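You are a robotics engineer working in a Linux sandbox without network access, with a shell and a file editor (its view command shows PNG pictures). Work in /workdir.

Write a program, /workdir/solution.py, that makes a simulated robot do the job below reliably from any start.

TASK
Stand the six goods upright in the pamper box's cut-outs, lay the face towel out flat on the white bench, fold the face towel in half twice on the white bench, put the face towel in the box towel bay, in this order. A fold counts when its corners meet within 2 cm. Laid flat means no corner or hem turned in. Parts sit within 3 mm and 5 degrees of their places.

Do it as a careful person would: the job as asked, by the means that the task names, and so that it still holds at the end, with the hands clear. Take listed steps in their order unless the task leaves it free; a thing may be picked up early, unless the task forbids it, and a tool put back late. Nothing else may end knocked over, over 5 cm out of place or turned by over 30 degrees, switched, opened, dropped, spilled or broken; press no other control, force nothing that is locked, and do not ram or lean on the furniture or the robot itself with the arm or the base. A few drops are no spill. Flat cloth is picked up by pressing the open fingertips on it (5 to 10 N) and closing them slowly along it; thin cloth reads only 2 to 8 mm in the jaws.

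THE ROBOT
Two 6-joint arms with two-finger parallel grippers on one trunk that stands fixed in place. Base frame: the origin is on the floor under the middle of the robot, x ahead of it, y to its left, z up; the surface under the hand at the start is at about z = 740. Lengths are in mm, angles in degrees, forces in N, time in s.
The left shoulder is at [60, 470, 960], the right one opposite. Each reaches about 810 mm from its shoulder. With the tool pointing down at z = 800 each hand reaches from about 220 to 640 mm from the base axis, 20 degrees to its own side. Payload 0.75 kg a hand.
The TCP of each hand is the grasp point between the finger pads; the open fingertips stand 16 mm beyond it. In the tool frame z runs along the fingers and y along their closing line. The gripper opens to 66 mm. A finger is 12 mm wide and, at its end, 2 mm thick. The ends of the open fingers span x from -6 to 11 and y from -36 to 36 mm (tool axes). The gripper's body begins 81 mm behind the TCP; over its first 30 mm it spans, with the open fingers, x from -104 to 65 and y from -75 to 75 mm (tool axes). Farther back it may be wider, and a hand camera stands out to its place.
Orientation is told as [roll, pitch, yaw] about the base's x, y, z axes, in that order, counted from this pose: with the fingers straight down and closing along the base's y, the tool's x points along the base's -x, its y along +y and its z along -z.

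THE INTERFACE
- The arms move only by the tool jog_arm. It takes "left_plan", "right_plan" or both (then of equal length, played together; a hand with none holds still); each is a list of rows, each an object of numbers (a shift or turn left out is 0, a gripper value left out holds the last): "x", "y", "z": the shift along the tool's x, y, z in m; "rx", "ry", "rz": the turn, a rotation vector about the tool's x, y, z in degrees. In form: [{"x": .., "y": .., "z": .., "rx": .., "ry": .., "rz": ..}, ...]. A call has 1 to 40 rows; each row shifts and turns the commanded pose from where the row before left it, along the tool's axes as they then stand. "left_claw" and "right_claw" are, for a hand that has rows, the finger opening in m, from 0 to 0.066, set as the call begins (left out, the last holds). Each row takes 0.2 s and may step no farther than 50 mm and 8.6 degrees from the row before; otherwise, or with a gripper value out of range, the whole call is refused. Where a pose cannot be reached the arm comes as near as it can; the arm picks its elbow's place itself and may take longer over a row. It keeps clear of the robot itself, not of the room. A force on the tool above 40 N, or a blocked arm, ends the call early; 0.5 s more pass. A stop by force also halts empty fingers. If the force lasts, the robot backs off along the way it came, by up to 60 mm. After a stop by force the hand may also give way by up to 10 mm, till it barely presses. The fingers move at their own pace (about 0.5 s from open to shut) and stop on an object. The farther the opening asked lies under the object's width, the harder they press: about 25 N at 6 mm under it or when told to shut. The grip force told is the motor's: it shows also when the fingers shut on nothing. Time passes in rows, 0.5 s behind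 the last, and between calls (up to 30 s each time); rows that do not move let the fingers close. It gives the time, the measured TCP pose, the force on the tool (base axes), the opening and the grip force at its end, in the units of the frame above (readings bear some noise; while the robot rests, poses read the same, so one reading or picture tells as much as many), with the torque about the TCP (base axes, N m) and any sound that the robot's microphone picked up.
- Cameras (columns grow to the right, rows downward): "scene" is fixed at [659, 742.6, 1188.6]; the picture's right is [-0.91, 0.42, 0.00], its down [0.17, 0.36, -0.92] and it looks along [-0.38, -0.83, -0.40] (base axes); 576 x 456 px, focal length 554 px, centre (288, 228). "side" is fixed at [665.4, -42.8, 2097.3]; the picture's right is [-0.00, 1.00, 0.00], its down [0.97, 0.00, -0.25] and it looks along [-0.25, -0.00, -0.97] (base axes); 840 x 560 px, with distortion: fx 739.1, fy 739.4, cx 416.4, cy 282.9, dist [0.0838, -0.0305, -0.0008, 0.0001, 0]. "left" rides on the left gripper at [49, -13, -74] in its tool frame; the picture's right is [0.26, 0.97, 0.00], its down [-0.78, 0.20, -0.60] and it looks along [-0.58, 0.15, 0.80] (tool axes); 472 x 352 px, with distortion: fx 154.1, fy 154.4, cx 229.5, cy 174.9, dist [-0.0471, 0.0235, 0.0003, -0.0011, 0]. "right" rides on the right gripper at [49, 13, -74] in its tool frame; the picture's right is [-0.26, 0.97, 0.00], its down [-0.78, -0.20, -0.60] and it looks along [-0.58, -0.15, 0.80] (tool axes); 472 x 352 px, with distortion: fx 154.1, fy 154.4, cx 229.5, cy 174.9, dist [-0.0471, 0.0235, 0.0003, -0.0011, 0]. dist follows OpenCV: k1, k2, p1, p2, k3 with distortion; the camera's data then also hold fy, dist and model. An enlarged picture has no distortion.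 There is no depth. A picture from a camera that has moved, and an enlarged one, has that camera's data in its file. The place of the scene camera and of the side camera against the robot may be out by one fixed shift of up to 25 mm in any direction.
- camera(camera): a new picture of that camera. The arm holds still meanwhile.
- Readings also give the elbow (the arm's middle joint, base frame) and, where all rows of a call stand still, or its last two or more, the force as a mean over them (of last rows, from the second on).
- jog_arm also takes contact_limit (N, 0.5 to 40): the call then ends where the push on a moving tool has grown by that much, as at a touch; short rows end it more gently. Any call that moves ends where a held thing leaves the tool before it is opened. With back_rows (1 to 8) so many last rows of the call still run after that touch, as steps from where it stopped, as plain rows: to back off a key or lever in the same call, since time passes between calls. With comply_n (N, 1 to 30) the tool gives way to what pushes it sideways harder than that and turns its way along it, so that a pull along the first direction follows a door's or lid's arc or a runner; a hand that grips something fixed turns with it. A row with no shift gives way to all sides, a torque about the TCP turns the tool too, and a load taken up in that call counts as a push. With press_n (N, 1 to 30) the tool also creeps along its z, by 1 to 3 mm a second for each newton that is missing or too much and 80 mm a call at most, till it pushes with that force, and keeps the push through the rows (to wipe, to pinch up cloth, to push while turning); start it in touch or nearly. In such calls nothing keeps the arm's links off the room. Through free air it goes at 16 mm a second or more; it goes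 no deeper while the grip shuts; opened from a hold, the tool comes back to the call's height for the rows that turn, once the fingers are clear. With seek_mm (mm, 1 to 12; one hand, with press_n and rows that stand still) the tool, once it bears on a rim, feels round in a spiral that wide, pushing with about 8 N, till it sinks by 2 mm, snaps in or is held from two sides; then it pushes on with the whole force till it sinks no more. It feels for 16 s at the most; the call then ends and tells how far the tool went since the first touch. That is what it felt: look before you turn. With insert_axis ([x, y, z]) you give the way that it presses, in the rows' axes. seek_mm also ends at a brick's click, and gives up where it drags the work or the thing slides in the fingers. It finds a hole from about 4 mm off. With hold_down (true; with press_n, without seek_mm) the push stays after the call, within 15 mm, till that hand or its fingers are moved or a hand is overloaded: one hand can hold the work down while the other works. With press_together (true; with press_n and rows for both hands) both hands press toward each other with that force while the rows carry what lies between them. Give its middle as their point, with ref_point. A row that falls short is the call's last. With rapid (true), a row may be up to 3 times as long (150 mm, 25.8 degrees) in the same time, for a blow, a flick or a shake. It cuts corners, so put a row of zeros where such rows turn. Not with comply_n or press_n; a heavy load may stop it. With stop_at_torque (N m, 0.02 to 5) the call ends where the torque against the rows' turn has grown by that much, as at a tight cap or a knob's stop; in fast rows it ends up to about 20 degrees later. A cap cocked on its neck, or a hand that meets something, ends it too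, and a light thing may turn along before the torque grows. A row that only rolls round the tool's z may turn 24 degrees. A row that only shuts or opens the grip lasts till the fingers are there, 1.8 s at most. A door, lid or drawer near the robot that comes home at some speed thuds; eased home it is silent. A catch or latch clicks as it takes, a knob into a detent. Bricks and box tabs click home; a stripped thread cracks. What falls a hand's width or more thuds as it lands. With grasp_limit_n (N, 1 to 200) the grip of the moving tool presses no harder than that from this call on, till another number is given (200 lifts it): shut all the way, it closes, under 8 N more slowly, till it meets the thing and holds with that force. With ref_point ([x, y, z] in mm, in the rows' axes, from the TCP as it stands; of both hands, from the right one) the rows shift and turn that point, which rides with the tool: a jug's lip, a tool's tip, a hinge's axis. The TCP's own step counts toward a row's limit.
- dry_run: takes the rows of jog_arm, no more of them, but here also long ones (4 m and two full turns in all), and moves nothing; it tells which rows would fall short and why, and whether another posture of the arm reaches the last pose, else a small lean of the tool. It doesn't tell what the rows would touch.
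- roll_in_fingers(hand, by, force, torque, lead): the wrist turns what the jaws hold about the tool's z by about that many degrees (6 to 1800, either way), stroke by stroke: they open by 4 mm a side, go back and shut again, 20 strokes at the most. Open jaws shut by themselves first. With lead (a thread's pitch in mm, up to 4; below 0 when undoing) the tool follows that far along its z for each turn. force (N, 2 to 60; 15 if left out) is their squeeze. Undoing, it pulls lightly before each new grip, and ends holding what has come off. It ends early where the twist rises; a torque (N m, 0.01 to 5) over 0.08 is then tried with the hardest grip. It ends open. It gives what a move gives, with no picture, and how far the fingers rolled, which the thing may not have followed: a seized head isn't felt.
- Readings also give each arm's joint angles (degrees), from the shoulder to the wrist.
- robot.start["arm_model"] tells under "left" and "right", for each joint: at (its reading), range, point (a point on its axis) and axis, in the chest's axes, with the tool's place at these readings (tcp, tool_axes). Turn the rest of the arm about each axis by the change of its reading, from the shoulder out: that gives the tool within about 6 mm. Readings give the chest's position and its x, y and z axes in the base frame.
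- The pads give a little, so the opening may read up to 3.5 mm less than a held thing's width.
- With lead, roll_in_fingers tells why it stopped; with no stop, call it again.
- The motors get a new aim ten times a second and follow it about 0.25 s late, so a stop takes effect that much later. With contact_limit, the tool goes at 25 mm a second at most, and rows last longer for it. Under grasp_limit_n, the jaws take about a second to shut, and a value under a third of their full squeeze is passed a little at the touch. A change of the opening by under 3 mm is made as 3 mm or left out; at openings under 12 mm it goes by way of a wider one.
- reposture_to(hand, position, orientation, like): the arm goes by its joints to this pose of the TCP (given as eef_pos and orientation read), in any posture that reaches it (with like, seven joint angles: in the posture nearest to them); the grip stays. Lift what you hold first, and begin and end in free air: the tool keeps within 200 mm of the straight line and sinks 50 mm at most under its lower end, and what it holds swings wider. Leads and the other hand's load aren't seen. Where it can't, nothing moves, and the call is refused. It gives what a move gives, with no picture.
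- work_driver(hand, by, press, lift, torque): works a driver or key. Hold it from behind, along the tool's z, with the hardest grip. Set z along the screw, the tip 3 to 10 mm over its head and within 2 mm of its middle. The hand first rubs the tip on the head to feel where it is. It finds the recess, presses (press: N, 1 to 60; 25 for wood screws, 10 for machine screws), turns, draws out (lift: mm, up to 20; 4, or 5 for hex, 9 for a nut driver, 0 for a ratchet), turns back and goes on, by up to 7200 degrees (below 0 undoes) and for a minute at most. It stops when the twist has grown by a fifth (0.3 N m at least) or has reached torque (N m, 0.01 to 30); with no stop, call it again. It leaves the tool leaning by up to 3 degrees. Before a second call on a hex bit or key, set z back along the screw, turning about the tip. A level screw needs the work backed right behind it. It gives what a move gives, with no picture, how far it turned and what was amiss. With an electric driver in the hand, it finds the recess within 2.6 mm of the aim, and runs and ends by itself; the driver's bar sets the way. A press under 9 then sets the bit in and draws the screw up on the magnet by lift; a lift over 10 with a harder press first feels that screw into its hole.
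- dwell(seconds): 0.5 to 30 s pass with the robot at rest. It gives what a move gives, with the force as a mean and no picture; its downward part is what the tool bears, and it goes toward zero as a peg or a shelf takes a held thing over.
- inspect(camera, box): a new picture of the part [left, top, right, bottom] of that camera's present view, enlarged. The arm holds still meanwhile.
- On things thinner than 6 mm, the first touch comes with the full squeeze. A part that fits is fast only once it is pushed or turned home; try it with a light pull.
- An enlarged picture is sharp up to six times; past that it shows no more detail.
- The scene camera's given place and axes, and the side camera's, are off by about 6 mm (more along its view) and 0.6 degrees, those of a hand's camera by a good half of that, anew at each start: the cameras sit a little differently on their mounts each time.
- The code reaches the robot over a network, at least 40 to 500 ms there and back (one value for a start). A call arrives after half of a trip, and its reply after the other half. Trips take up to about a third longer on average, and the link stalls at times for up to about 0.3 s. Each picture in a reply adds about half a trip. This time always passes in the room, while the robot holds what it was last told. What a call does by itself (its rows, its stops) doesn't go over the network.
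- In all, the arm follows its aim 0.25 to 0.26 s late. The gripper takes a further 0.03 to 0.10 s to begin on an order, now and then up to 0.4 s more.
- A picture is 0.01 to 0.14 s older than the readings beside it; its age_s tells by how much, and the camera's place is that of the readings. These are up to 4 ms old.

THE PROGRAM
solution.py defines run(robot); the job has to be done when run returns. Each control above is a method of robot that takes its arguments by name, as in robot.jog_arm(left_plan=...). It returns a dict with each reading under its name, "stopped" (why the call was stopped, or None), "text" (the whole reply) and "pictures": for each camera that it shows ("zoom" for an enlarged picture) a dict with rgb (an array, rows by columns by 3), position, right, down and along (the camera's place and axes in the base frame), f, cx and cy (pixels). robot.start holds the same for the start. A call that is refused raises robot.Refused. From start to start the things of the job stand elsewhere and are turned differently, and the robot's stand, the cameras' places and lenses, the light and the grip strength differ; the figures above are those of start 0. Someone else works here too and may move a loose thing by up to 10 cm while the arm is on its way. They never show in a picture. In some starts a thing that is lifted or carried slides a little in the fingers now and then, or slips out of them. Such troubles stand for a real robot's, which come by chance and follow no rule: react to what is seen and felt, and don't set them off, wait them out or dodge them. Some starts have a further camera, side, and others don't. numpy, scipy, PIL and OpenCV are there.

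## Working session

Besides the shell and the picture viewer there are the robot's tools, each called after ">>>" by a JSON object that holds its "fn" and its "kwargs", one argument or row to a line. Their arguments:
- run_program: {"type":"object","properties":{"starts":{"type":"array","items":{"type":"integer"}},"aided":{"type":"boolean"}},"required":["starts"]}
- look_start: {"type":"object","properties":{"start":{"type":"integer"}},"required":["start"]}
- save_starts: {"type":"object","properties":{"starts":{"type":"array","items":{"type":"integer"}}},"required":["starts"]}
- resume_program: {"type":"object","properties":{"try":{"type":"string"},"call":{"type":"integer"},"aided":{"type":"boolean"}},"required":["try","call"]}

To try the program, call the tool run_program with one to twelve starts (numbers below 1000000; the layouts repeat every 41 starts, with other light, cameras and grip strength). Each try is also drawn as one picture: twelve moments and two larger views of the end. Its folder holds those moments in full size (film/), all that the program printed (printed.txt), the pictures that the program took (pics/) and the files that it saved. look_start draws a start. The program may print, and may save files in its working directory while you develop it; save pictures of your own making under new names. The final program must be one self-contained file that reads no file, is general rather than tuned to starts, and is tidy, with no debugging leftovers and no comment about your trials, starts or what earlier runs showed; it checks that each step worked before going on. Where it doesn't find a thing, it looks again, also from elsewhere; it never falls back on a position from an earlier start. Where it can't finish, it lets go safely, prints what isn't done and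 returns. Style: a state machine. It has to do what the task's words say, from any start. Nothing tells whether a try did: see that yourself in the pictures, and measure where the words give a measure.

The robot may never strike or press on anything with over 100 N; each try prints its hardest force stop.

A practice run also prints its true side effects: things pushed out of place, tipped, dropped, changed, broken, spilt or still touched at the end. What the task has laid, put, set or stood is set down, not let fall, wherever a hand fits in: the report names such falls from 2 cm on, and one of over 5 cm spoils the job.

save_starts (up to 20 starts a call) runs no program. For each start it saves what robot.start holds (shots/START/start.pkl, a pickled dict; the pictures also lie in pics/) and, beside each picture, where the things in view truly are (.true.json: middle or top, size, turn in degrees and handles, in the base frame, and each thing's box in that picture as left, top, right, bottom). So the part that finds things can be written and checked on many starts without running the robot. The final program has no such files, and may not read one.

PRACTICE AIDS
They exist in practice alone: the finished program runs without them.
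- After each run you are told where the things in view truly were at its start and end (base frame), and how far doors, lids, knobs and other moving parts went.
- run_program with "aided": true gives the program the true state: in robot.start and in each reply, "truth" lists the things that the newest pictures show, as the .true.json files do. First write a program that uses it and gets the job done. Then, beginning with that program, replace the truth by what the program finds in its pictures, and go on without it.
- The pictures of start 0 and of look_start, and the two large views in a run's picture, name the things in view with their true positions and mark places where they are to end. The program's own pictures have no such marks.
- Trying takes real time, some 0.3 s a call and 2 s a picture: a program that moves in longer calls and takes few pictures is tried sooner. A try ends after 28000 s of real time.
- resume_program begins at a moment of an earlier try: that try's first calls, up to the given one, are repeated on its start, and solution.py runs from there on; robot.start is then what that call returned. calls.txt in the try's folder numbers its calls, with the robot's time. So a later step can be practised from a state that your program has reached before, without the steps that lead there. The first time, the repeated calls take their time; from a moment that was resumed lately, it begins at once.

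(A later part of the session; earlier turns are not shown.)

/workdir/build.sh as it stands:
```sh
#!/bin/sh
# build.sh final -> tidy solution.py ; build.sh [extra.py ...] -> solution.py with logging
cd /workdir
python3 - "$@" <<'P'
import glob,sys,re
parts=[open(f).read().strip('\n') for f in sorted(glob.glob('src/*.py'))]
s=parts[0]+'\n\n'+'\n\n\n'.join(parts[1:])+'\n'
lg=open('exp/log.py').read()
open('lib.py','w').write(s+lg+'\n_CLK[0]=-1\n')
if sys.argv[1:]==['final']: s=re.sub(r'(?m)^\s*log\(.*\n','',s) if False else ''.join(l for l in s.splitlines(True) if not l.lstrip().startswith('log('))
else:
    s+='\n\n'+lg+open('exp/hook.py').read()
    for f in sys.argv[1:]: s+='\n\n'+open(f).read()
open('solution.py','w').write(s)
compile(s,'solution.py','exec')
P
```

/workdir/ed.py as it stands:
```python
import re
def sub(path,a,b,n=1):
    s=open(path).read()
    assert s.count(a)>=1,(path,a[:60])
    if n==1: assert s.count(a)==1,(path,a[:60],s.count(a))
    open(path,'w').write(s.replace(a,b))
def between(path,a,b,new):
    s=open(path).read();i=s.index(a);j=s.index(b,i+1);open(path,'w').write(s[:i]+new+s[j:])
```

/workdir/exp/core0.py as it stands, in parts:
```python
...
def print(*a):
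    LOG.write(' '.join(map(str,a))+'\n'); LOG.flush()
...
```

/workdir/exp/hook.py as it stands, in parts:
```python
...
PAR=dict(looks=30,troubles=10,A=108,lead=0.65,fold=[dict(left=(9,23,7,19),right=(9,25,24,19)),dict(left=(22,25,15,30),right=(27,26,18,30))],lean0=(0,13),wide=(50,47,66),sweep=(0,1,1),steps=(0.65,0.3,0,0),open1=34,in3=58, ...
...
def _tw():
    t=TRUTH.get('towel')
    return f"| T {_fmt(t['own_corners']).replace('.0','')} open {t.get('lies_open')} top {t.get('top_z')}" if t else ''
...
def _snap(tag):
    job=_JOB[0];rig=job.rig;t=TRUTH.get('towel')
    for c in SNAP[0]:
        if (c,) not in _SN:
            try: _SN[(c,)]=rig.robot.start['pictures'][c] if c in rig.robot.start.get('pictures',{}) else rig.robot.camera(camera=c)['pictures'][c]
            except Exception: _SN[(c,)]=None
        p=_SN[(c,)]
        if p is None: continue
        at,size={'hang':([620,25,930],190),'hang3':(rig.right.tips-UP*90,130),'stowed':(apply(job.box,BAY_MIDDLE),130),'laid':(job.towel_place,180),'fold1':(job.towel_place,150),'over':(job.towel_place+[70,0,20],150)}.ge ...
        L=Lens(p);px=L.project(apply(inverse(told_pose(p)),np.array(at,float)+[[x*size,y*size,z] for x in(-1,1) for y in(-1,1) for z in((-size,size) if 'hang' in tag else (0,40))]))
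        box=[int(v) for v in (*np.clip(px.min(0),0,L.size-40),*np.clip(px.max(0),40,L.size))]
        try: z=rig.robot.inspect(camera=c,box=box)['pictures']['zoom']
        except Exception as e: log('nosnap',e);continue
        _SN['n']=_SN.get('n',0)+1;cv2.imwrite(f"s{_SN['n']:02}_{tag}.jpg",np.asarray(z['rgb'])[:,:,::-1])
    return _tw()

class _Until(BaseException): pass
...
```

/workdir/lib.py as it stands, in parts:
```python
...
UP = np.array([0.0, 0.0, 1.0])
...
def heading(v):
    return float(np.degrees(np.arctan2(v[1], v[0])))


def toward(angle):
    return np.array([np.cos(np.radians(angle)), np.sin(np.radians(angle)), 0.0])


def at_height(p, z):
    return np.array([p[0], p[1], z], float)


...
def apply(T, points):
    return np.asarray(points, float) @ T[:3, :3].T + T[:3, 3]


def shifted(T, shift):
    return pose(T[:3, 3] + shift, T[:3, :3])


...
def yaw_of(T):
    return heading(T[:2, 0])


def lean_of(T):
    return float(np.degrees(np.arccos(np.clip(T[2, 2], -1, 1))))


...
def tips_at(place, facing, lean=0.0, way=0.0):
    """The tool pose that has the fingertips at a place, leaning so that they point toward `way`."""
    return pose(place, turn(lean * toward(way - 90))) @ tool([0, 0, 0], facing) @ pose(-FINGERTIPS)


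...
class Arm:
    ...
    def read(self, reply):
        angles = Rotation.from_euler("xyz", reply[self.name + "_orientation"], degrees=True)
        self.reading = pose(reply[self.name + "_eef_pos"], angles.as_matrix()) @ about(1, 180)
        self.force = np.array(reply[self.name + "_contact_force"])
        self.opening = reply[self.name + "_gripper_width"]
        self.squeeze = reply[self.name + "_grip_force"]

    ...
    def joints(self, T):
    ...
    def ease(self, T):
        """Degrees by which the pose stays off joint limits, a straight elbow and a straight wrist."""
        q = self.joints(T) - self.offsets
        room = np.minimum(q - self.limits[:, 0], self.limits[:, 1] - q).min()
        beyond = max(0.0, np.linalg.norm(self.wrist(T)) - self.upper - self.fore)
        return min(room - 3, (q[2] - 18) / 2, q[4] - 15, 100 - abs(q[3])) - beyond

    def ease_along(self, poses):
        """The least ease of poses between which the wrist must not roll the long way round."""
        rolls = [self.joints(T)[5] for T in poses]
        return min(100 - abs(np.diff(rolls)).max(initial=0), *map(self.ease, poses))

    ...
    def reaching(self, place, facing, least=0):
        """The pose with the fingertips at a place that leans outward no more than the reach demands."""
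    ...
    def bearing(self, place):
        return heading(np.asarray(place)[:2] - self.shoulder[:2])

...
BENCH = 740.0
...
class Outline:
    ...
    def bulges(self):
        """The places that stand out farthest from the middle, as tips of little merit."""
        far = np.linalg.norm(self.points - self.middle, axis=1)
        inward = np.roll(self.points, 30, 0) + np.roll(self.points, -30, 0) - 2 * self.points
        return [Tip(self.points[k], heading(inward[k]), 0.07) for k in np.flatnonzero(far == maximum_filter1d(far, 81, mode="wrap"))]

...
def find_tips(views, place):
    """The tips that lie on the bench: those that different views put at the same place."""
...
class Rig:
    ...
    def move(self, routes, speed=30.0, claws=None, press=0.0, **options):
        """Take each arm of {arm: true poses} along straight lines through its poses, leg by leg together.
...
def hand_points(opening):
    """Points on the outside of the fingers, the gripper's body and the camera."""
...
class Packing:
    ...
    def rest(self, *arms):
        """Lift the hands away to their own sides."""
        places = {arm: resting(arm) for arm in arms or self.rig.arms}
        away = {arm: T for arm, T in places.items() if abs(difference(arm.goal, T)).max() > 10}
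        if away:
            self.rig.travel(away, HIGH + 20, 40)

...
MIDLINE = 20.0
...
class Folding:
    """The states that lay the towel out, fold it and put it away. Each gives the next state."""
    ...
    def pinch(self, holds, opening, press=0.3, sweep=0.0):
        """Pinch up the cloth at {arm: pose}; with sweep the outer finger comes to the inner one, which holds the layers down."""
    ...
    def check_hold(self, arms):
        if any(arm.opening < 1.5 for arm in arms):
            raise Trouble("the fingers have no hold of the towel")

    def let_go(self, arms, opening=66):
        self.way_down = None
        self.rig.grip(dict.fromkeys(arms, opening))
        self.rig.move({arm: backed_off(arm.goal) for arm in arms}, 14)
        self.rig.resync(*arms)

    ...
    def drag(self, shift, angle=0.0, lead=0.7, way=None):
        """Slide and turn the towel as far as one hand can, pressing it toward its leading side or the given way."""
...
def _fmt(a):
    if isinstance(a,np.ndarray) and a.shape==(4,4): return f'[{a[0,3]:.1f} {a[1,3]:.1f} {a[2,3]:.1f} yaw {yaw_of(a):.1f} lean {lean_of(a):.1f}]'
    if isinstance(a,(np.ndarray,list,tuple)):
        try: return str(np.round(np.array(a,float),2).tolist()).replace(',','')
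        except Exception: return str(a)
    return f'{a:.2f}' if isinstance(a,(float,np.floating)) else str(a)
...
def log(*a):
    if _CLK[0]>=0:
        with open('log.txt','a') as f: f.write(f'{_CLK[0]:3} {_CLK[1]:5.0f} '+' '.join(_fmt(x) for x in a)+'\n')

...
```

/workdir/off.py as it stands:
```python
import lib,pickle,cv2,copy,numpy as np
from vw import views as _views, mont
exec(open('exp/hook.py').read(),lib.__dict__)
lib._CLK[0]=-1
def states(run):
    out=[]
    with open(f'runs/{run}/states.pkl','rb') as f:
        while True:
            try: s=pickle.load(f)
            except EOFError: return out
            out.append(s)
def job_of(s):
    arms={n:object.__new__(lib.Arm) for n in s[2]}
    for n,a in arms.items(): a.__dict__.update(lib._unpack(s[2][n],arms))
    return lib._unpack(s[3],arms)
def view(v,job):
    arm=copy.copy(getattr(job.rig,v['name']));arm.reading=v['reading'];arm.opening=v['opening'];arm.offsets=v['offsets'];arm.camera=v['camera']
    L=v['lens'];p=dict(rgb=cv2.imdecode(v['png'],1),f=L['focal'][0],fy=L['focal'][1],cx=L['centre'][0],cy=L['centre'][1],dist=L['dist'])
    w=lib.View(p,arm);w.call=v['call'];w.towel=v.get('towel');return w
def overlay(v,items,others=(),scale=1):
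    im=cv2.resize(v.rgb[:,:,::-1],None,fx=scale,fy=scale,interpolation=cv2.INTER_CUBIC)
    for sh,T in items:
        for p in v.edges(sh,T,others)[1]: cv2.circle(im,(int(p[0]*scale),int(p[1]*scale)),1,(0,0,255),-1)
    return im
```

```bash
cd /workdir && cat src/60_plan.py && grep -n "def park_box" -A62 src/70_goods.py && grep -n "def views_of" -A50 src/70_goods.py && grep -n "^BOX\|^BAY\|^BENCH\|^HIGH" src/*.py
```

```text
# ------------------------------------------------------------------ choosing grasps

PAD = np.array([2.8, 0.0, 8.0])
GAP = 5.0
WALL_OPENING = 20.0
HAND_BALLS = np.array([[-95, 0, -115, 38], [-50, 0, -128, 24], [0, 52, -78, 33], [0, -52, -78, 33], [52, 0, -78, 28],
                       [0, 0, -85, 38], [0, 0, -130, 40], [0, 0, -170, 42], [0, 35, -30, 28], [0, -35, -30, 28]])
FURNITURE = [(Shape([prism(oblong(3000, 3000), 0, BENCH - 1.5), prism(oblong(340, 1300), 0, 835)], [BOX.edges]), pose())]


@lru_cache(maxsize=None)
def hand_points(opening):
    """Points on the outside of the fingers, the gripper's body and the camera."""
    points = []
    for z in (16, 12, 8, 4, 0, -6, -12, -20, -30, -45, -60, -75):
        back = 16 - z
        for x in np.linspace(-1.4 - 0.36 * back, 8.3 + 0.2 * back, 3):
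            points += [[x, side * (opening / 2 + out), z] for side in (-1, 1) for out in (0, min(2.1 + 0.45 * back, 42))]
    points += [[x, y, -81] for x in np.linspace(-104, 65, 9) for y in np.linspace(-75, 75, 8)]
    points += [[x, y, z] for x, z in ((40, -66), (72, -80), (80, -110)) for y in (-35, -12, 12, 35)]
    return np.array(points)


def clearance(points, obstacles):
    """About how far the points keep off the (shape, pose)s."""
    least = np.inf
    for shape, T in obstacles:
        local = apply(inverse(T), points)
        least = min(least, *[(local @ planes[:, :3].T + planes[:, 3]).max(1).min() for planes in shape.solids])
    return least


def room_along(routes):
    """How far the two arms keep off each other at the least on their {arm: poses}, gone leg by leg together."""
    radii = np.concatenate([HAND_BALLS[:, 3], np.full(4, 42)])
    tracks = []
    for arm, route in routes.items():
        poses = [arm.leg(A, B)(share) for A, B in zip(route, route[1:]) for share in np.linspace(0, 1, 9)]
        tracks.append(np.array([np.vstack([apply(T, HAND_BALLS[:, :3]), arm.forearm(T)]) for T in poses]))
    return (np.linalg.norm(tracks[0][:, :, None] - tracks[1][:, None], axis=-1) - radii - radii[:, None]).min()


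def vantages(arms, points, count, height):
    """So many (arm, pose)s that between them show all the points steeply and from different sides."""
    options, middle = [], points.mean(0)
    for arm, x, y, aside in product(arms, (-140, -50, 40, 130), range(-200, 201, 80), range(-135, 136, 45)):
        place = at_height(middle + [x, y, 0], height)
        T = arm.reaching(place, arm.bearing(place) + aside)
        if place[0] > 260 and arm.ease(T) > 3:
            eye = T @ arm.camera
            pixels = arm.lens.project(apply(inverse(eye), points))
            shown = ((pixels > 10) & (pixels < arm.lens.size - 10)).all(1)
            shown &= ~hidden(apply(inverse(T), points), arm.camera[:3, 3], fingers(66.0).solids, 4)
            steep = np.clip((unit(eye[:3, 3] - points)[:, 2] - 0.55) / 0.3, 0, 1)
            options.append((shown * steep * (1 - abs(aside) / 1500), arm, T, eye[:3, 3]))
    need, chosen = np.ones(len(points)), []
    for _ in range(count):
        worth, *choice = max(options, key=lambda option: need @ option[0])
        options = [option for option in options if np.linalg.norm(option[3] - choice[2]) > 100] or options
        need *= 1 - 0.8 * worth
        chosen.append(choice[:2])
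    return chosen


class Grasp:
    """A way to hold a good: the tool's pose in the good's frame."""

    def __init__(self, good, facing, tilt):
        self.good, self.tilt = good, tilt
        self.width = good.width(facing)
        self.opening = min(66.0, round(self.width + 2 * GAP))
        self.pose = tool(UP * good.grip, facing, tilt) @ pose(-PAD)

    def cost(self, arm, T, obstacles):
        """How awkward it is to hold the good like this at pose T; infinite if it can't be done."""
        hand = T @ self.pose
        ease = min(arm.ease(hand), arm.ease(shifted(hand, UP * 40)) + 4)
        if ease < 0 or hand[2, 2] > -0.5:
            return np.inf
        room = clearance(apply(hand, hand_points(self.opening)), obstacles + FURNITURE)
        if room < 1:
            return np.inf
        aside = abs(wrap(heading(hand[:3, 2] - hand[:3, 0]) - arm.bearing(hand[:3, 3])))
        return 40 / (ease + 2) + 30 / min(room, 12) + aside / 45 + abs(self.tilt - 5) / 15 + (self.width > 55) * 3

    def easiest(self, arm, poses, obstacles):
        """Of these poses of the good and those that look alike, the least awkward: (cost, pose)."""
        alike = [same for T in poses for same in self.good.alike(T)]
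        return min(((self.cost(arm, T, obstacles), T) for T in alike), key=first)


def footprint(box):
    return apply(box, level(oblong(200, 330), 0))


def wall_grasp(arm, start, end, obstacles):
    """The easiest hold on a long wall for sliding the box from start to end: (cost, tool in the box's frame)."""
    best = (np.inf, None)
    for x, facing, tilt in product((-98, 98), (90, -90), (0, 10, 20, 30, 40)):
        hold = tool([x, 12, 32], facing, tilt) @ pose(-PAD)
        hands = [T @ hold for T in (start, end)]
        ease = arm.ease_along(hands)
        room = min(clearance(apply(hand, hand_points(WALL_OPENING)), obstacles + FURNITURE) for hand in hands)
        if ease > 0 and room > 3:
            pushing = (end[:3, 3] - start[:3, 3]) @ start[:3, 0] * x < 0
            best = min(best, (40 / (ease + 2) + 30 / min(room, 12) + tilt / 10 + 2 * pushing, hold), key=first)
    return best


def slide_is_free(start, end, goods):
    """Whether the box, and a finger beside it, keep off these {good: pose} on the way."""
    for good, T in goods.items():
        middle = apply(T, UP * good.height / 2)
        reach = good.radius + lies(T) * good.height / 2
        way = np.linspace(apply(inverse(start), middle), apply(inverse(end), middle), 25)
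        gaps = np.linalg.norm(np.maximum(abs(way[:, :2]) - [100, 165], 0), axis=1) - reach
        if gaps.min() < min(18, gaps[0] - 1):
            return False
    return True


def best_carry(arm, good, start, ends, obstacles):
    """The easiest way to take a good from `start` to one of `ends`: (cost, grasp, start, end)."""
    best = (np.inf, None, None, None)
    tilts = range(60, 121, 15) if lies(ends[0]) else (35, 45, 55) if lies(start) else range(0, 65, 8)
    for grasp in [Grasp(good, facing, tilt) for facing in (0, 90)[:1 + (good.period == 180)] for tilt in tilts]:
        effort, pick = grasp.easiest(arm, [start], obstacles)
        if effort < best[0]:
            more, place = grasp.easiest(arm, ends, obstacles)
            best = min(best, (effort + more, grasp, pick, place), key=first)
    return best


def tilted_entry(arm, good, mouth, held, obstacles):
    """How to dip the good's foot into its cut-out with one side first: its pose, and the way to the wall."""
    if good.period in (90, 180):
        size = np.ptp(good.outline, axis=0)
        ways = [(np.sign(corner), np.sign(corner) * 4 / size) for corner in good.outline]
    else:
        closing = heading(inverse(held)[:2, 1])
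        ways = [(toward(closing + a)[:2], toward(closing + a)[:2] * max(0.16, 2.6 / good.radius))
                for a in ((30, -30, 150, -150) if good.period else (0, 180))]
    options = []
    for way, slope in ways:
        low = pose([*max(good.outline, key=lambda corner: corner @ slope), 0])
        entry = mouth @ low @ pose(axes=turn(np.degrees([-slope[1], slope[0], 0]))) @ inverse(low)
        hand = entry @ inverse(held)
        room = clearance(apply(hand, hand_points(round(arm.opening))), obstacles)
        options.append((min(room, 8) + min(arm.ease(hand), 8), entry, mouth[:3, :2] @ way))
    return max(options, key=first)[1:]
427:    def park_box(self):
428-        """Slide the box to the right, so that both hands have room for the towel."""
429-        self.look_again = self.park_box
430-        arm, goods = self.rig.right, self.obstacles()[1:]
431-        self.find_box()
432-        places = [upright([x, -410, BENCH], yaw_of(self.box)) for x in np.arange(max(self.front + 140, 380), 600, 25)]
433-        places.sort(key=lambda T: min(wall_grasp(arm, self.box, T, goods)[0], 500) / 4 - stow_route(arm, T)[0])
434-        self.slide_box(places)
435-        self.rest(arm)
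436-        return self.inspect_towel
437-
438-    def return_box(self):
439-        """Slide the box back to where it stood."""
440-        self.look_again = self.return_box
441-        self.find_box()
442-        if np.linalg.norm(self.box[:3, 3] - self.home[:3, 3]) > 38:
443-            shifts = [size * toward(angle) for size in (0, 15, 30) for angle in (-135, -90, 180)]
444-            self.slide_box([shifted(self.home, shift) for shift in shifts[2:]])
445-            return self.return_box
446-        return self.finish
34:    def views_of(self, points, count, height, arms=None):
35-        """Look at the points from so many places, with one hand after the other."""
36-        plans, views = vantages(arms or self.rig.arms, points, count, height), []
37-        for arm in sorted(self.rig.arms, key=lambda arm: arm.side * arm.goal[1, 3]):
38-            for T in sorted((T for chosen, T in plans if chosen is arm), key=lambda T: arm.joints(T)[5]):
39-                self.rest(*[other for other in self.rig.arms if other is not arm])
40-                self.rig.travel({arm: T}, HIGH - 40, 40, {arm: 66})
41-                views.append(self.rig.look(arm, points))
42-        return views
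43-
44-    def calibrate(self):
45-        """Find the cameras on their mounts and the joints' offsets, by looking at the fingers and the box."""
46-        rig = self.rig
47-        rig.resync(*rig.arms)
48-        rig.travel({arm: tool([330, 360 * arm.side, 1030], 0) for arm in rig.arms}, HIGH, claws=dict.fromkeys(rig.arms, 66))
49-        views = {arm: [rig.look(arm)] for arm in rig.arms}
50-        guess = None
51-        for x, y, facing in ((350, -250, 50), (420, -150, 10), (300, -100, 30), (480, -250, 60)):
52-            rig.travel({rig.right: tool([x, y, 1030], facing, 15)}, HIGH)
53-            view = rig.look(rig.right)
54-            views[rig.right].append(view)
55-            sighted = (sight_box(view, T, 3.5) for T in box_guesses(views[rig.right]))
56-            guess = next((upright(at_height(T[:3, 3], BENCH), yaw_of(T)) for T in sighted if T is not None), None)
57-            if guess is not None:
58-                break
59-        if guess is None:
60-            raise Trouble("the box is not to be seen")
61-        sightings = []
62-        for arm in (rig.right, rig.left):
63-            spot = apply(guess, [0, 45, 0])
64-            for height, aside, tilt in ((1000, 0, 0), (930, 50, 10), (900, 0, 35), (930, -50, 10), (1060, -20, 30), (960, 25, 20)):
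65-                rig.travel({arm: self.view_of(arm, spot, height, aside * -arm.side, tilt)}, HIGH)
66-                views[arm].append(rig.look(arm))
67-            self.rest(arm)
68-            if fit_camera(arm, views[arm]) < 0.5:
69-                raise Trouble("the fingers are not to be seen")
70-            sighted = [(view, sight_box(view, guess, 3.5)) for view in views[arm][-6:]]
71-            found = [(view, inverse(view.eye) @ T) for view, T in sighted if T is not None]
72-            if len(found) < 4:
73-                raise Trouble("the box was not seen often enough")
74-            sightings += found
75-        self.box, misses = fit_joints(sightings, guess)
76-        log("calib", len(sightings), abs(misses).max(1), rig.left.offsets, rig.right.offsets)
77-        if np.percentile(abs(misses).max(1), 80) > 8:
78-            raise Trouble("the views of the box disagree")
79-        rig.resync(*rig.arms)
80-        self.home = self.box
81-        for arm in rig.arms:
82-            views[arm][0].locate()
83-        self.front = min(front_edge([views[arm][0] for arm in rig.arms]), footprint(self.box)[:, 0].min())
84-        log("front", self.front)
src/20_shapes.py:146:BENCH = 740.0
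src/20_shapes.py:148:BAY_MIDDLE = np.array([0.0, -65.0, BAY_FLOOR])
src/20_shapes.py:179:BOX = box_shape()
src/70_goods.py:4:HIGH = 900.0
```

View /workdir/start0/pics/000_side.png

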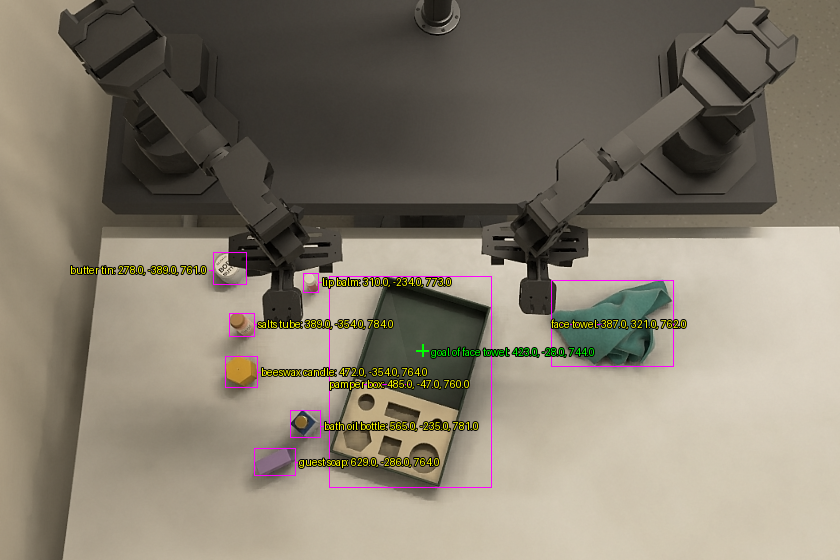

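```bash
cd /workdir && sed -n 1,33p src/70_goods.py && cat exp/log.py && python3 - <<'E'
import off,lib,numpy as np
from lib import *
j=off.job_of(off.states('086_start39')[-5])
for arm in j.rig.arms:
  for facing in (90,-90,45,135,-45,-135):
    for x in (400,450):
        course=[(150,1185),(110,1130),(30,1030),(-90,890),(-190,780),(-230,752)]
        R=[arm.reaching([x,20-arm.side*y,z],-arm.side*facing) for y,z in course]
        print(arm.name,facing,x,[round(arm.ease(T)) for T in R],[round(180-lean_of(T)) for T in R],[round(arm.joints(T)[5]) for T in R])
print(arm.limits,arm.hand,arm.upper,arm.fore)
E
```

```text
# ------------------------------------------------------------------ the goods

HIGH = 900.0
CLEAR = 0.32


def resting(arm):
    return tool([300, 430 * arm.side, 1020], 0)


class Packing:
    """The states that put the goods into the box. Each gives the next state."""

    def obstacles(self, but=None):
        goods = {**self.loose, **{good: self.box @ good.seat for good in self.seated}}
        return [(BOX, self.box)] + [(good, T) for good, T in goods.items() if good is not but]

    def rest(self, *arms):
        """Lift the hands away to their own sides."""
        places = {arm: resting(arm) for arm in arms or self.rig.arms}
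        away = {arm: T for arm, T in places.items() if abs(difference(arm.goal, T)).max() > 10}
        if away:
            self.rig.travel(away, HIGH + 20, 40)

    def view_of(self, arm, spot, height, aside=0.0, tilt=0.0):
        """A pose from which the hand's camera sees a spot of the bench clear of the fingers."""
        facing = arm.bearing(spot) + aside
        tilts = sorted(range(-15, 50, 5), key=lambda other: abs(other - tilt))
        back = toward(facing) * (height - BENCH)
        poses = [tool(at_height(spot, height) - back * np.tan(np.radians(t)), facing, t) for t in tilts]
        return max(poses, key=lambda T: min(arm.ease(T), 8))

import time as _t
_LOG=[]
def _fmt(a):
    if isinstance(a,np.ndarray) and a.shape==(4,4): return f'[{a[0,3]:.1f} {a[1,3]:.1f} {a[2,3]:.1f} yaw {yaw_of(a):.1f} lean {lean_of(a):.1f}]'
    if isinstance(a,(np.ndarray,list,tuple)):
        try: return str(np.round(np.array(a,float),2).tolist()).replace(',','')
        except Exception: return str(a)
    return f'{a:.2f}' if isinstance(a,(float,np.floating)) else str(a)
_CLK=[0,0]
def log(*a):
    if _CLK[0]>=0:
        with open('log.txt','a') as f: f.write(f'{_CLK[0]:3} {_CLK[1]:5.0f} '+' '.join(_fmt(x) for x in a)+'\n')
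left 90 400 [-26, 7, 6, 22, 34, 27] [55, 50, 20, 0, 0, 0] [29, 31, 35, 43, 52, 57]
left 90 450 [-47, 5, 10, 15, 30, 31] [55, 55, 30, 0, 0, 0] [33, 35, 39, 47, 56, 60]
left -90 400 [-20, 9, 8, 23, 33, 26] [55, 50, 20, 0, 0, 0] [-150, -148, -144, -136, -127, -122]
left -90 450 [-42, 7, 5, 16, 31, 31] [55, 55, 25, 0, 0, 0] [-147, -145, -141, -132, -123, -119]
left 45 400 [-26, 7, 6, 22, 34, 27] [55, 50, 20, 0, 0, 0] [-15, -14, -10, -2, 8, 12]
left 45 450 [-48, 5, 10, 15, 30, 31] [55, 55, 30, 0, 0, 0] [-12, -10, -6, 2, 11, 15]
left 135 400 [-24, 8, 7, 23, 34, 27] [55, 50, 20, 0, 0, 0] [74, 76, 80, 88, 97, 102]
left 135 450 [-45, 6, 10, 16, 30, 31] [55, 55, 30, 0, 0, 0] [78, 79, 84, 92, 101, 105]
left -45 400 [-22, 9, 7, 23, 34, 27] [55, 50, 20, 0, 0, 0] [-105, -103, -99, -91, -82, -77]
left -45 450 [-44, 6, 4, 16, 30, 31] [55, 55, 25, 0, 0, 0] [-102, -100, -96, -87, -78, -74]
left -135 400 [-20, 9, 5, -3, -4, 1] [55, 50, 20, 35, 20, 15] [164, 166, 170, 178, -172, -168]
left -135 450 [-42, 6, 1, -9, 0, 4] [55, 55, 55, 40, 20, 0] [168, 170, 174, -178, -169, -164]
right 90 400 [-56, 2, 9, 16, 32, 30] [55, 55, 30, 0, 0, 0] [-28, -29, -33, -40, -48, -52]
right 90 450 [-76, -20, 6, 8, 26, 28] [55, 55, 35, 0, 0, 0] [-31, -33, -37, -44, -52, -56]
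right -90 400 [-50, 5, 10, 17, 33, 29] [55, 55, 30, 0, 0, 0] [152, 150, 147, 139, 131, 127]
right -90 450 [-71, -14, 8, 9, 27, 28] [55, 55, 35, 0, 0, 0] [148, 147, 143, 135, 127, 123]
right 45 400 [-56, 2, 9, 16, 32, 30] [55, 55, 30, 0, 0, 0] [17, 15, 12, 5, -4, -8]
right 45 450 [-77, -20, 6, 7, 26, 27] [55, 55, 35, 0, 0, 0] [14, 12, 8, 1, -7, -11]
right 135 400 [-54, 3, 9, 17, 32, 30] [55, 55, 30, 0, 0, 0] [-73, -74, -78, -85, -93, -97]
right 135 450 [-75, -18, 7, 8, 26, 28] [55, 55, 35, 0, 0, 0] [-76, -78, -81, -89, -97, -101]
right -45 400 [-52, 4, 10, 17, 32, 30] [55, 55, 30, 0, 0, 0] [107, 105, 101, 94, 86, 82]
right -45 450 [-73, -16, 7, 9, 26, 28] [55, 55, 35, 0, 0, 0] [103, 102, 98, 90, 82, 78]
right -135 400 [-50, 5, 4, -2, -5, -1] [55, 55, 25, 40, 25, 15] [-163, -164, -168, -175, 176, 172]
right -135 450 [-71, -14, 1, -6, -1, 2] [55, 55, 55, 40, 25, 20] [-166, -168, -172, -179, 172, 169]
[[-175.          175.        ]
 [ -92.77994299   81.22005701]
 [  -9.13117012  166.86882988]
 [-175.          175.        ]
 [-105.06695348  125.93304652]
 [-175.          175.        ]] 199.72428495303217 305.87358499877035 299.94647855909227
```

```bash
cd /workdir && cat > exp/k1.py <<'E'
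def trailing(arm):
    """The poses by which a hand trails the hanging towel out across the bench, away from its own side."""
    begin, end = np.array([470, 45 + 245 * arm.side, 0]), np.array([380, 25 - 145 * arm.side, 0])
    course = [(0, 1185), (0.1, 1135), (0.3, 1040), (0.6, 900), (0.87, 785), (1, 754)]
    return [arm.reaching(begin + share * (end - begin) + UP * z, heading(end - begin)) for share, z in course]

def hang_out(self):
    rig=self.rig;arm,T=self.single
    self.rest(*[o for o in rig.arms if o is not arm])
    self.pinch({arm:T},50)
    course=trailing(arm);self.way_down={arm:course}
    self.towel_place=at_height((course[0]+course[-1])[:3,3]/2,BENCH)
    rig.move({arm:[shifted(T,UP*90),arm.reaching(at_height((T+course[0])[:3,3]/2,1080),yaw_of(T)+180),course[0]]},20)
    self.check_hold([arm])
    if _K[0]<4: log('hung',_snap('hang4'))
    rig.move({arm:course[1:]},PAR.get('trail',20))
    self.let_go([arm])
    log('laid',_snap('laid'))
    return self.inspect_towel
Folding.hang_out=hang_out
_K=[0]
def choose_tips(self):
    arms, middle = self.rig.arms, self.outline.middle
    tips = sorted(find_tips(self.views, middle), key=lambda tip: -tip.merit)[:6]
    tips += [bulge for bulge in self.outline.bulges() if all(np.linalg.norm(bulge.place - tip.place) > 25 for tip in tips)]
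    log("tips", *[_fmt([*tip.place[:2], tip.inward, tip.merit]) for tip in tips], _tw())
    if _K[0]>=10: raise _Until()
    turned=(_K[0]+_V[0])%2*180
    plans=[]
    for tip,arm,lean in product(tips,arms,(0,10,20,30)):
        spot=tip.place+20*toward(tip.inward)+UP*2
        T=tips_at(spot,tip.inward+turned,lean,arm.bearing(spot))
        if spot[0]>255 and arm.ease_along([T,shifted(T,UP*90)])>1:
            plans.append((np.log(tip.merit)+np.linalg.norm(tip.place-middle)/250-lean/60,arm,T,tip))
    if not plans:
        self.drag(np.array([max(self.front + 130, 420), MIDLINE, BENCH]) - middle, 30, 0);return self.inspect_towel
    _,arm,T,tip=max(plans,key=first);self.single=(arm,T);_K[0]+=1
    log('single',arm.name,turned,tip.place,tip.merit)
    return self.hang_out
Folding.choose_tips=choose_tips
_run=run
def run(robot):
    try: _run(robot)
    except _Until: pass
E
python3 - <<'E'
from ed import sub
sub('exp/hook.py',"at,size={'hang':","at,size={'hang4':([470,(290 if rig.left.tips[2]>1100 else -200),970],230),'hang':")
E
./build.sh exp/k1.py && python3 - <<'E'
import off,lib,numpy as np
exec(open('exp/k1.py').read().split('def hang_out')[0],lib.__dict__)
from lib import *
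j=off.job_of(off.states('086_start39')[-5])
for arm in j.rig.arms:
        R=trailing(arm)
        print(arm.name,[round(arm.ease(T)) for T in R],[round(180-lean_of(T)) for T in R],[round(arm.joints(T)[5]) for T in R],apply(R[-1],hand_points(66))[36*4:,2].min())
E
```

```text
left [6, 5, 10, 8, 8, 7] [15, 5, 0, 0, 15, 30] [78, 73, 64, 52, 44, 41] 790.1772570203525
right [7, 9, 7, 10, 8, 3] [25, 20, 10, 15, 30, 45] [-70, -66, -58, -49, -43, -40] 755.0824590412712
```

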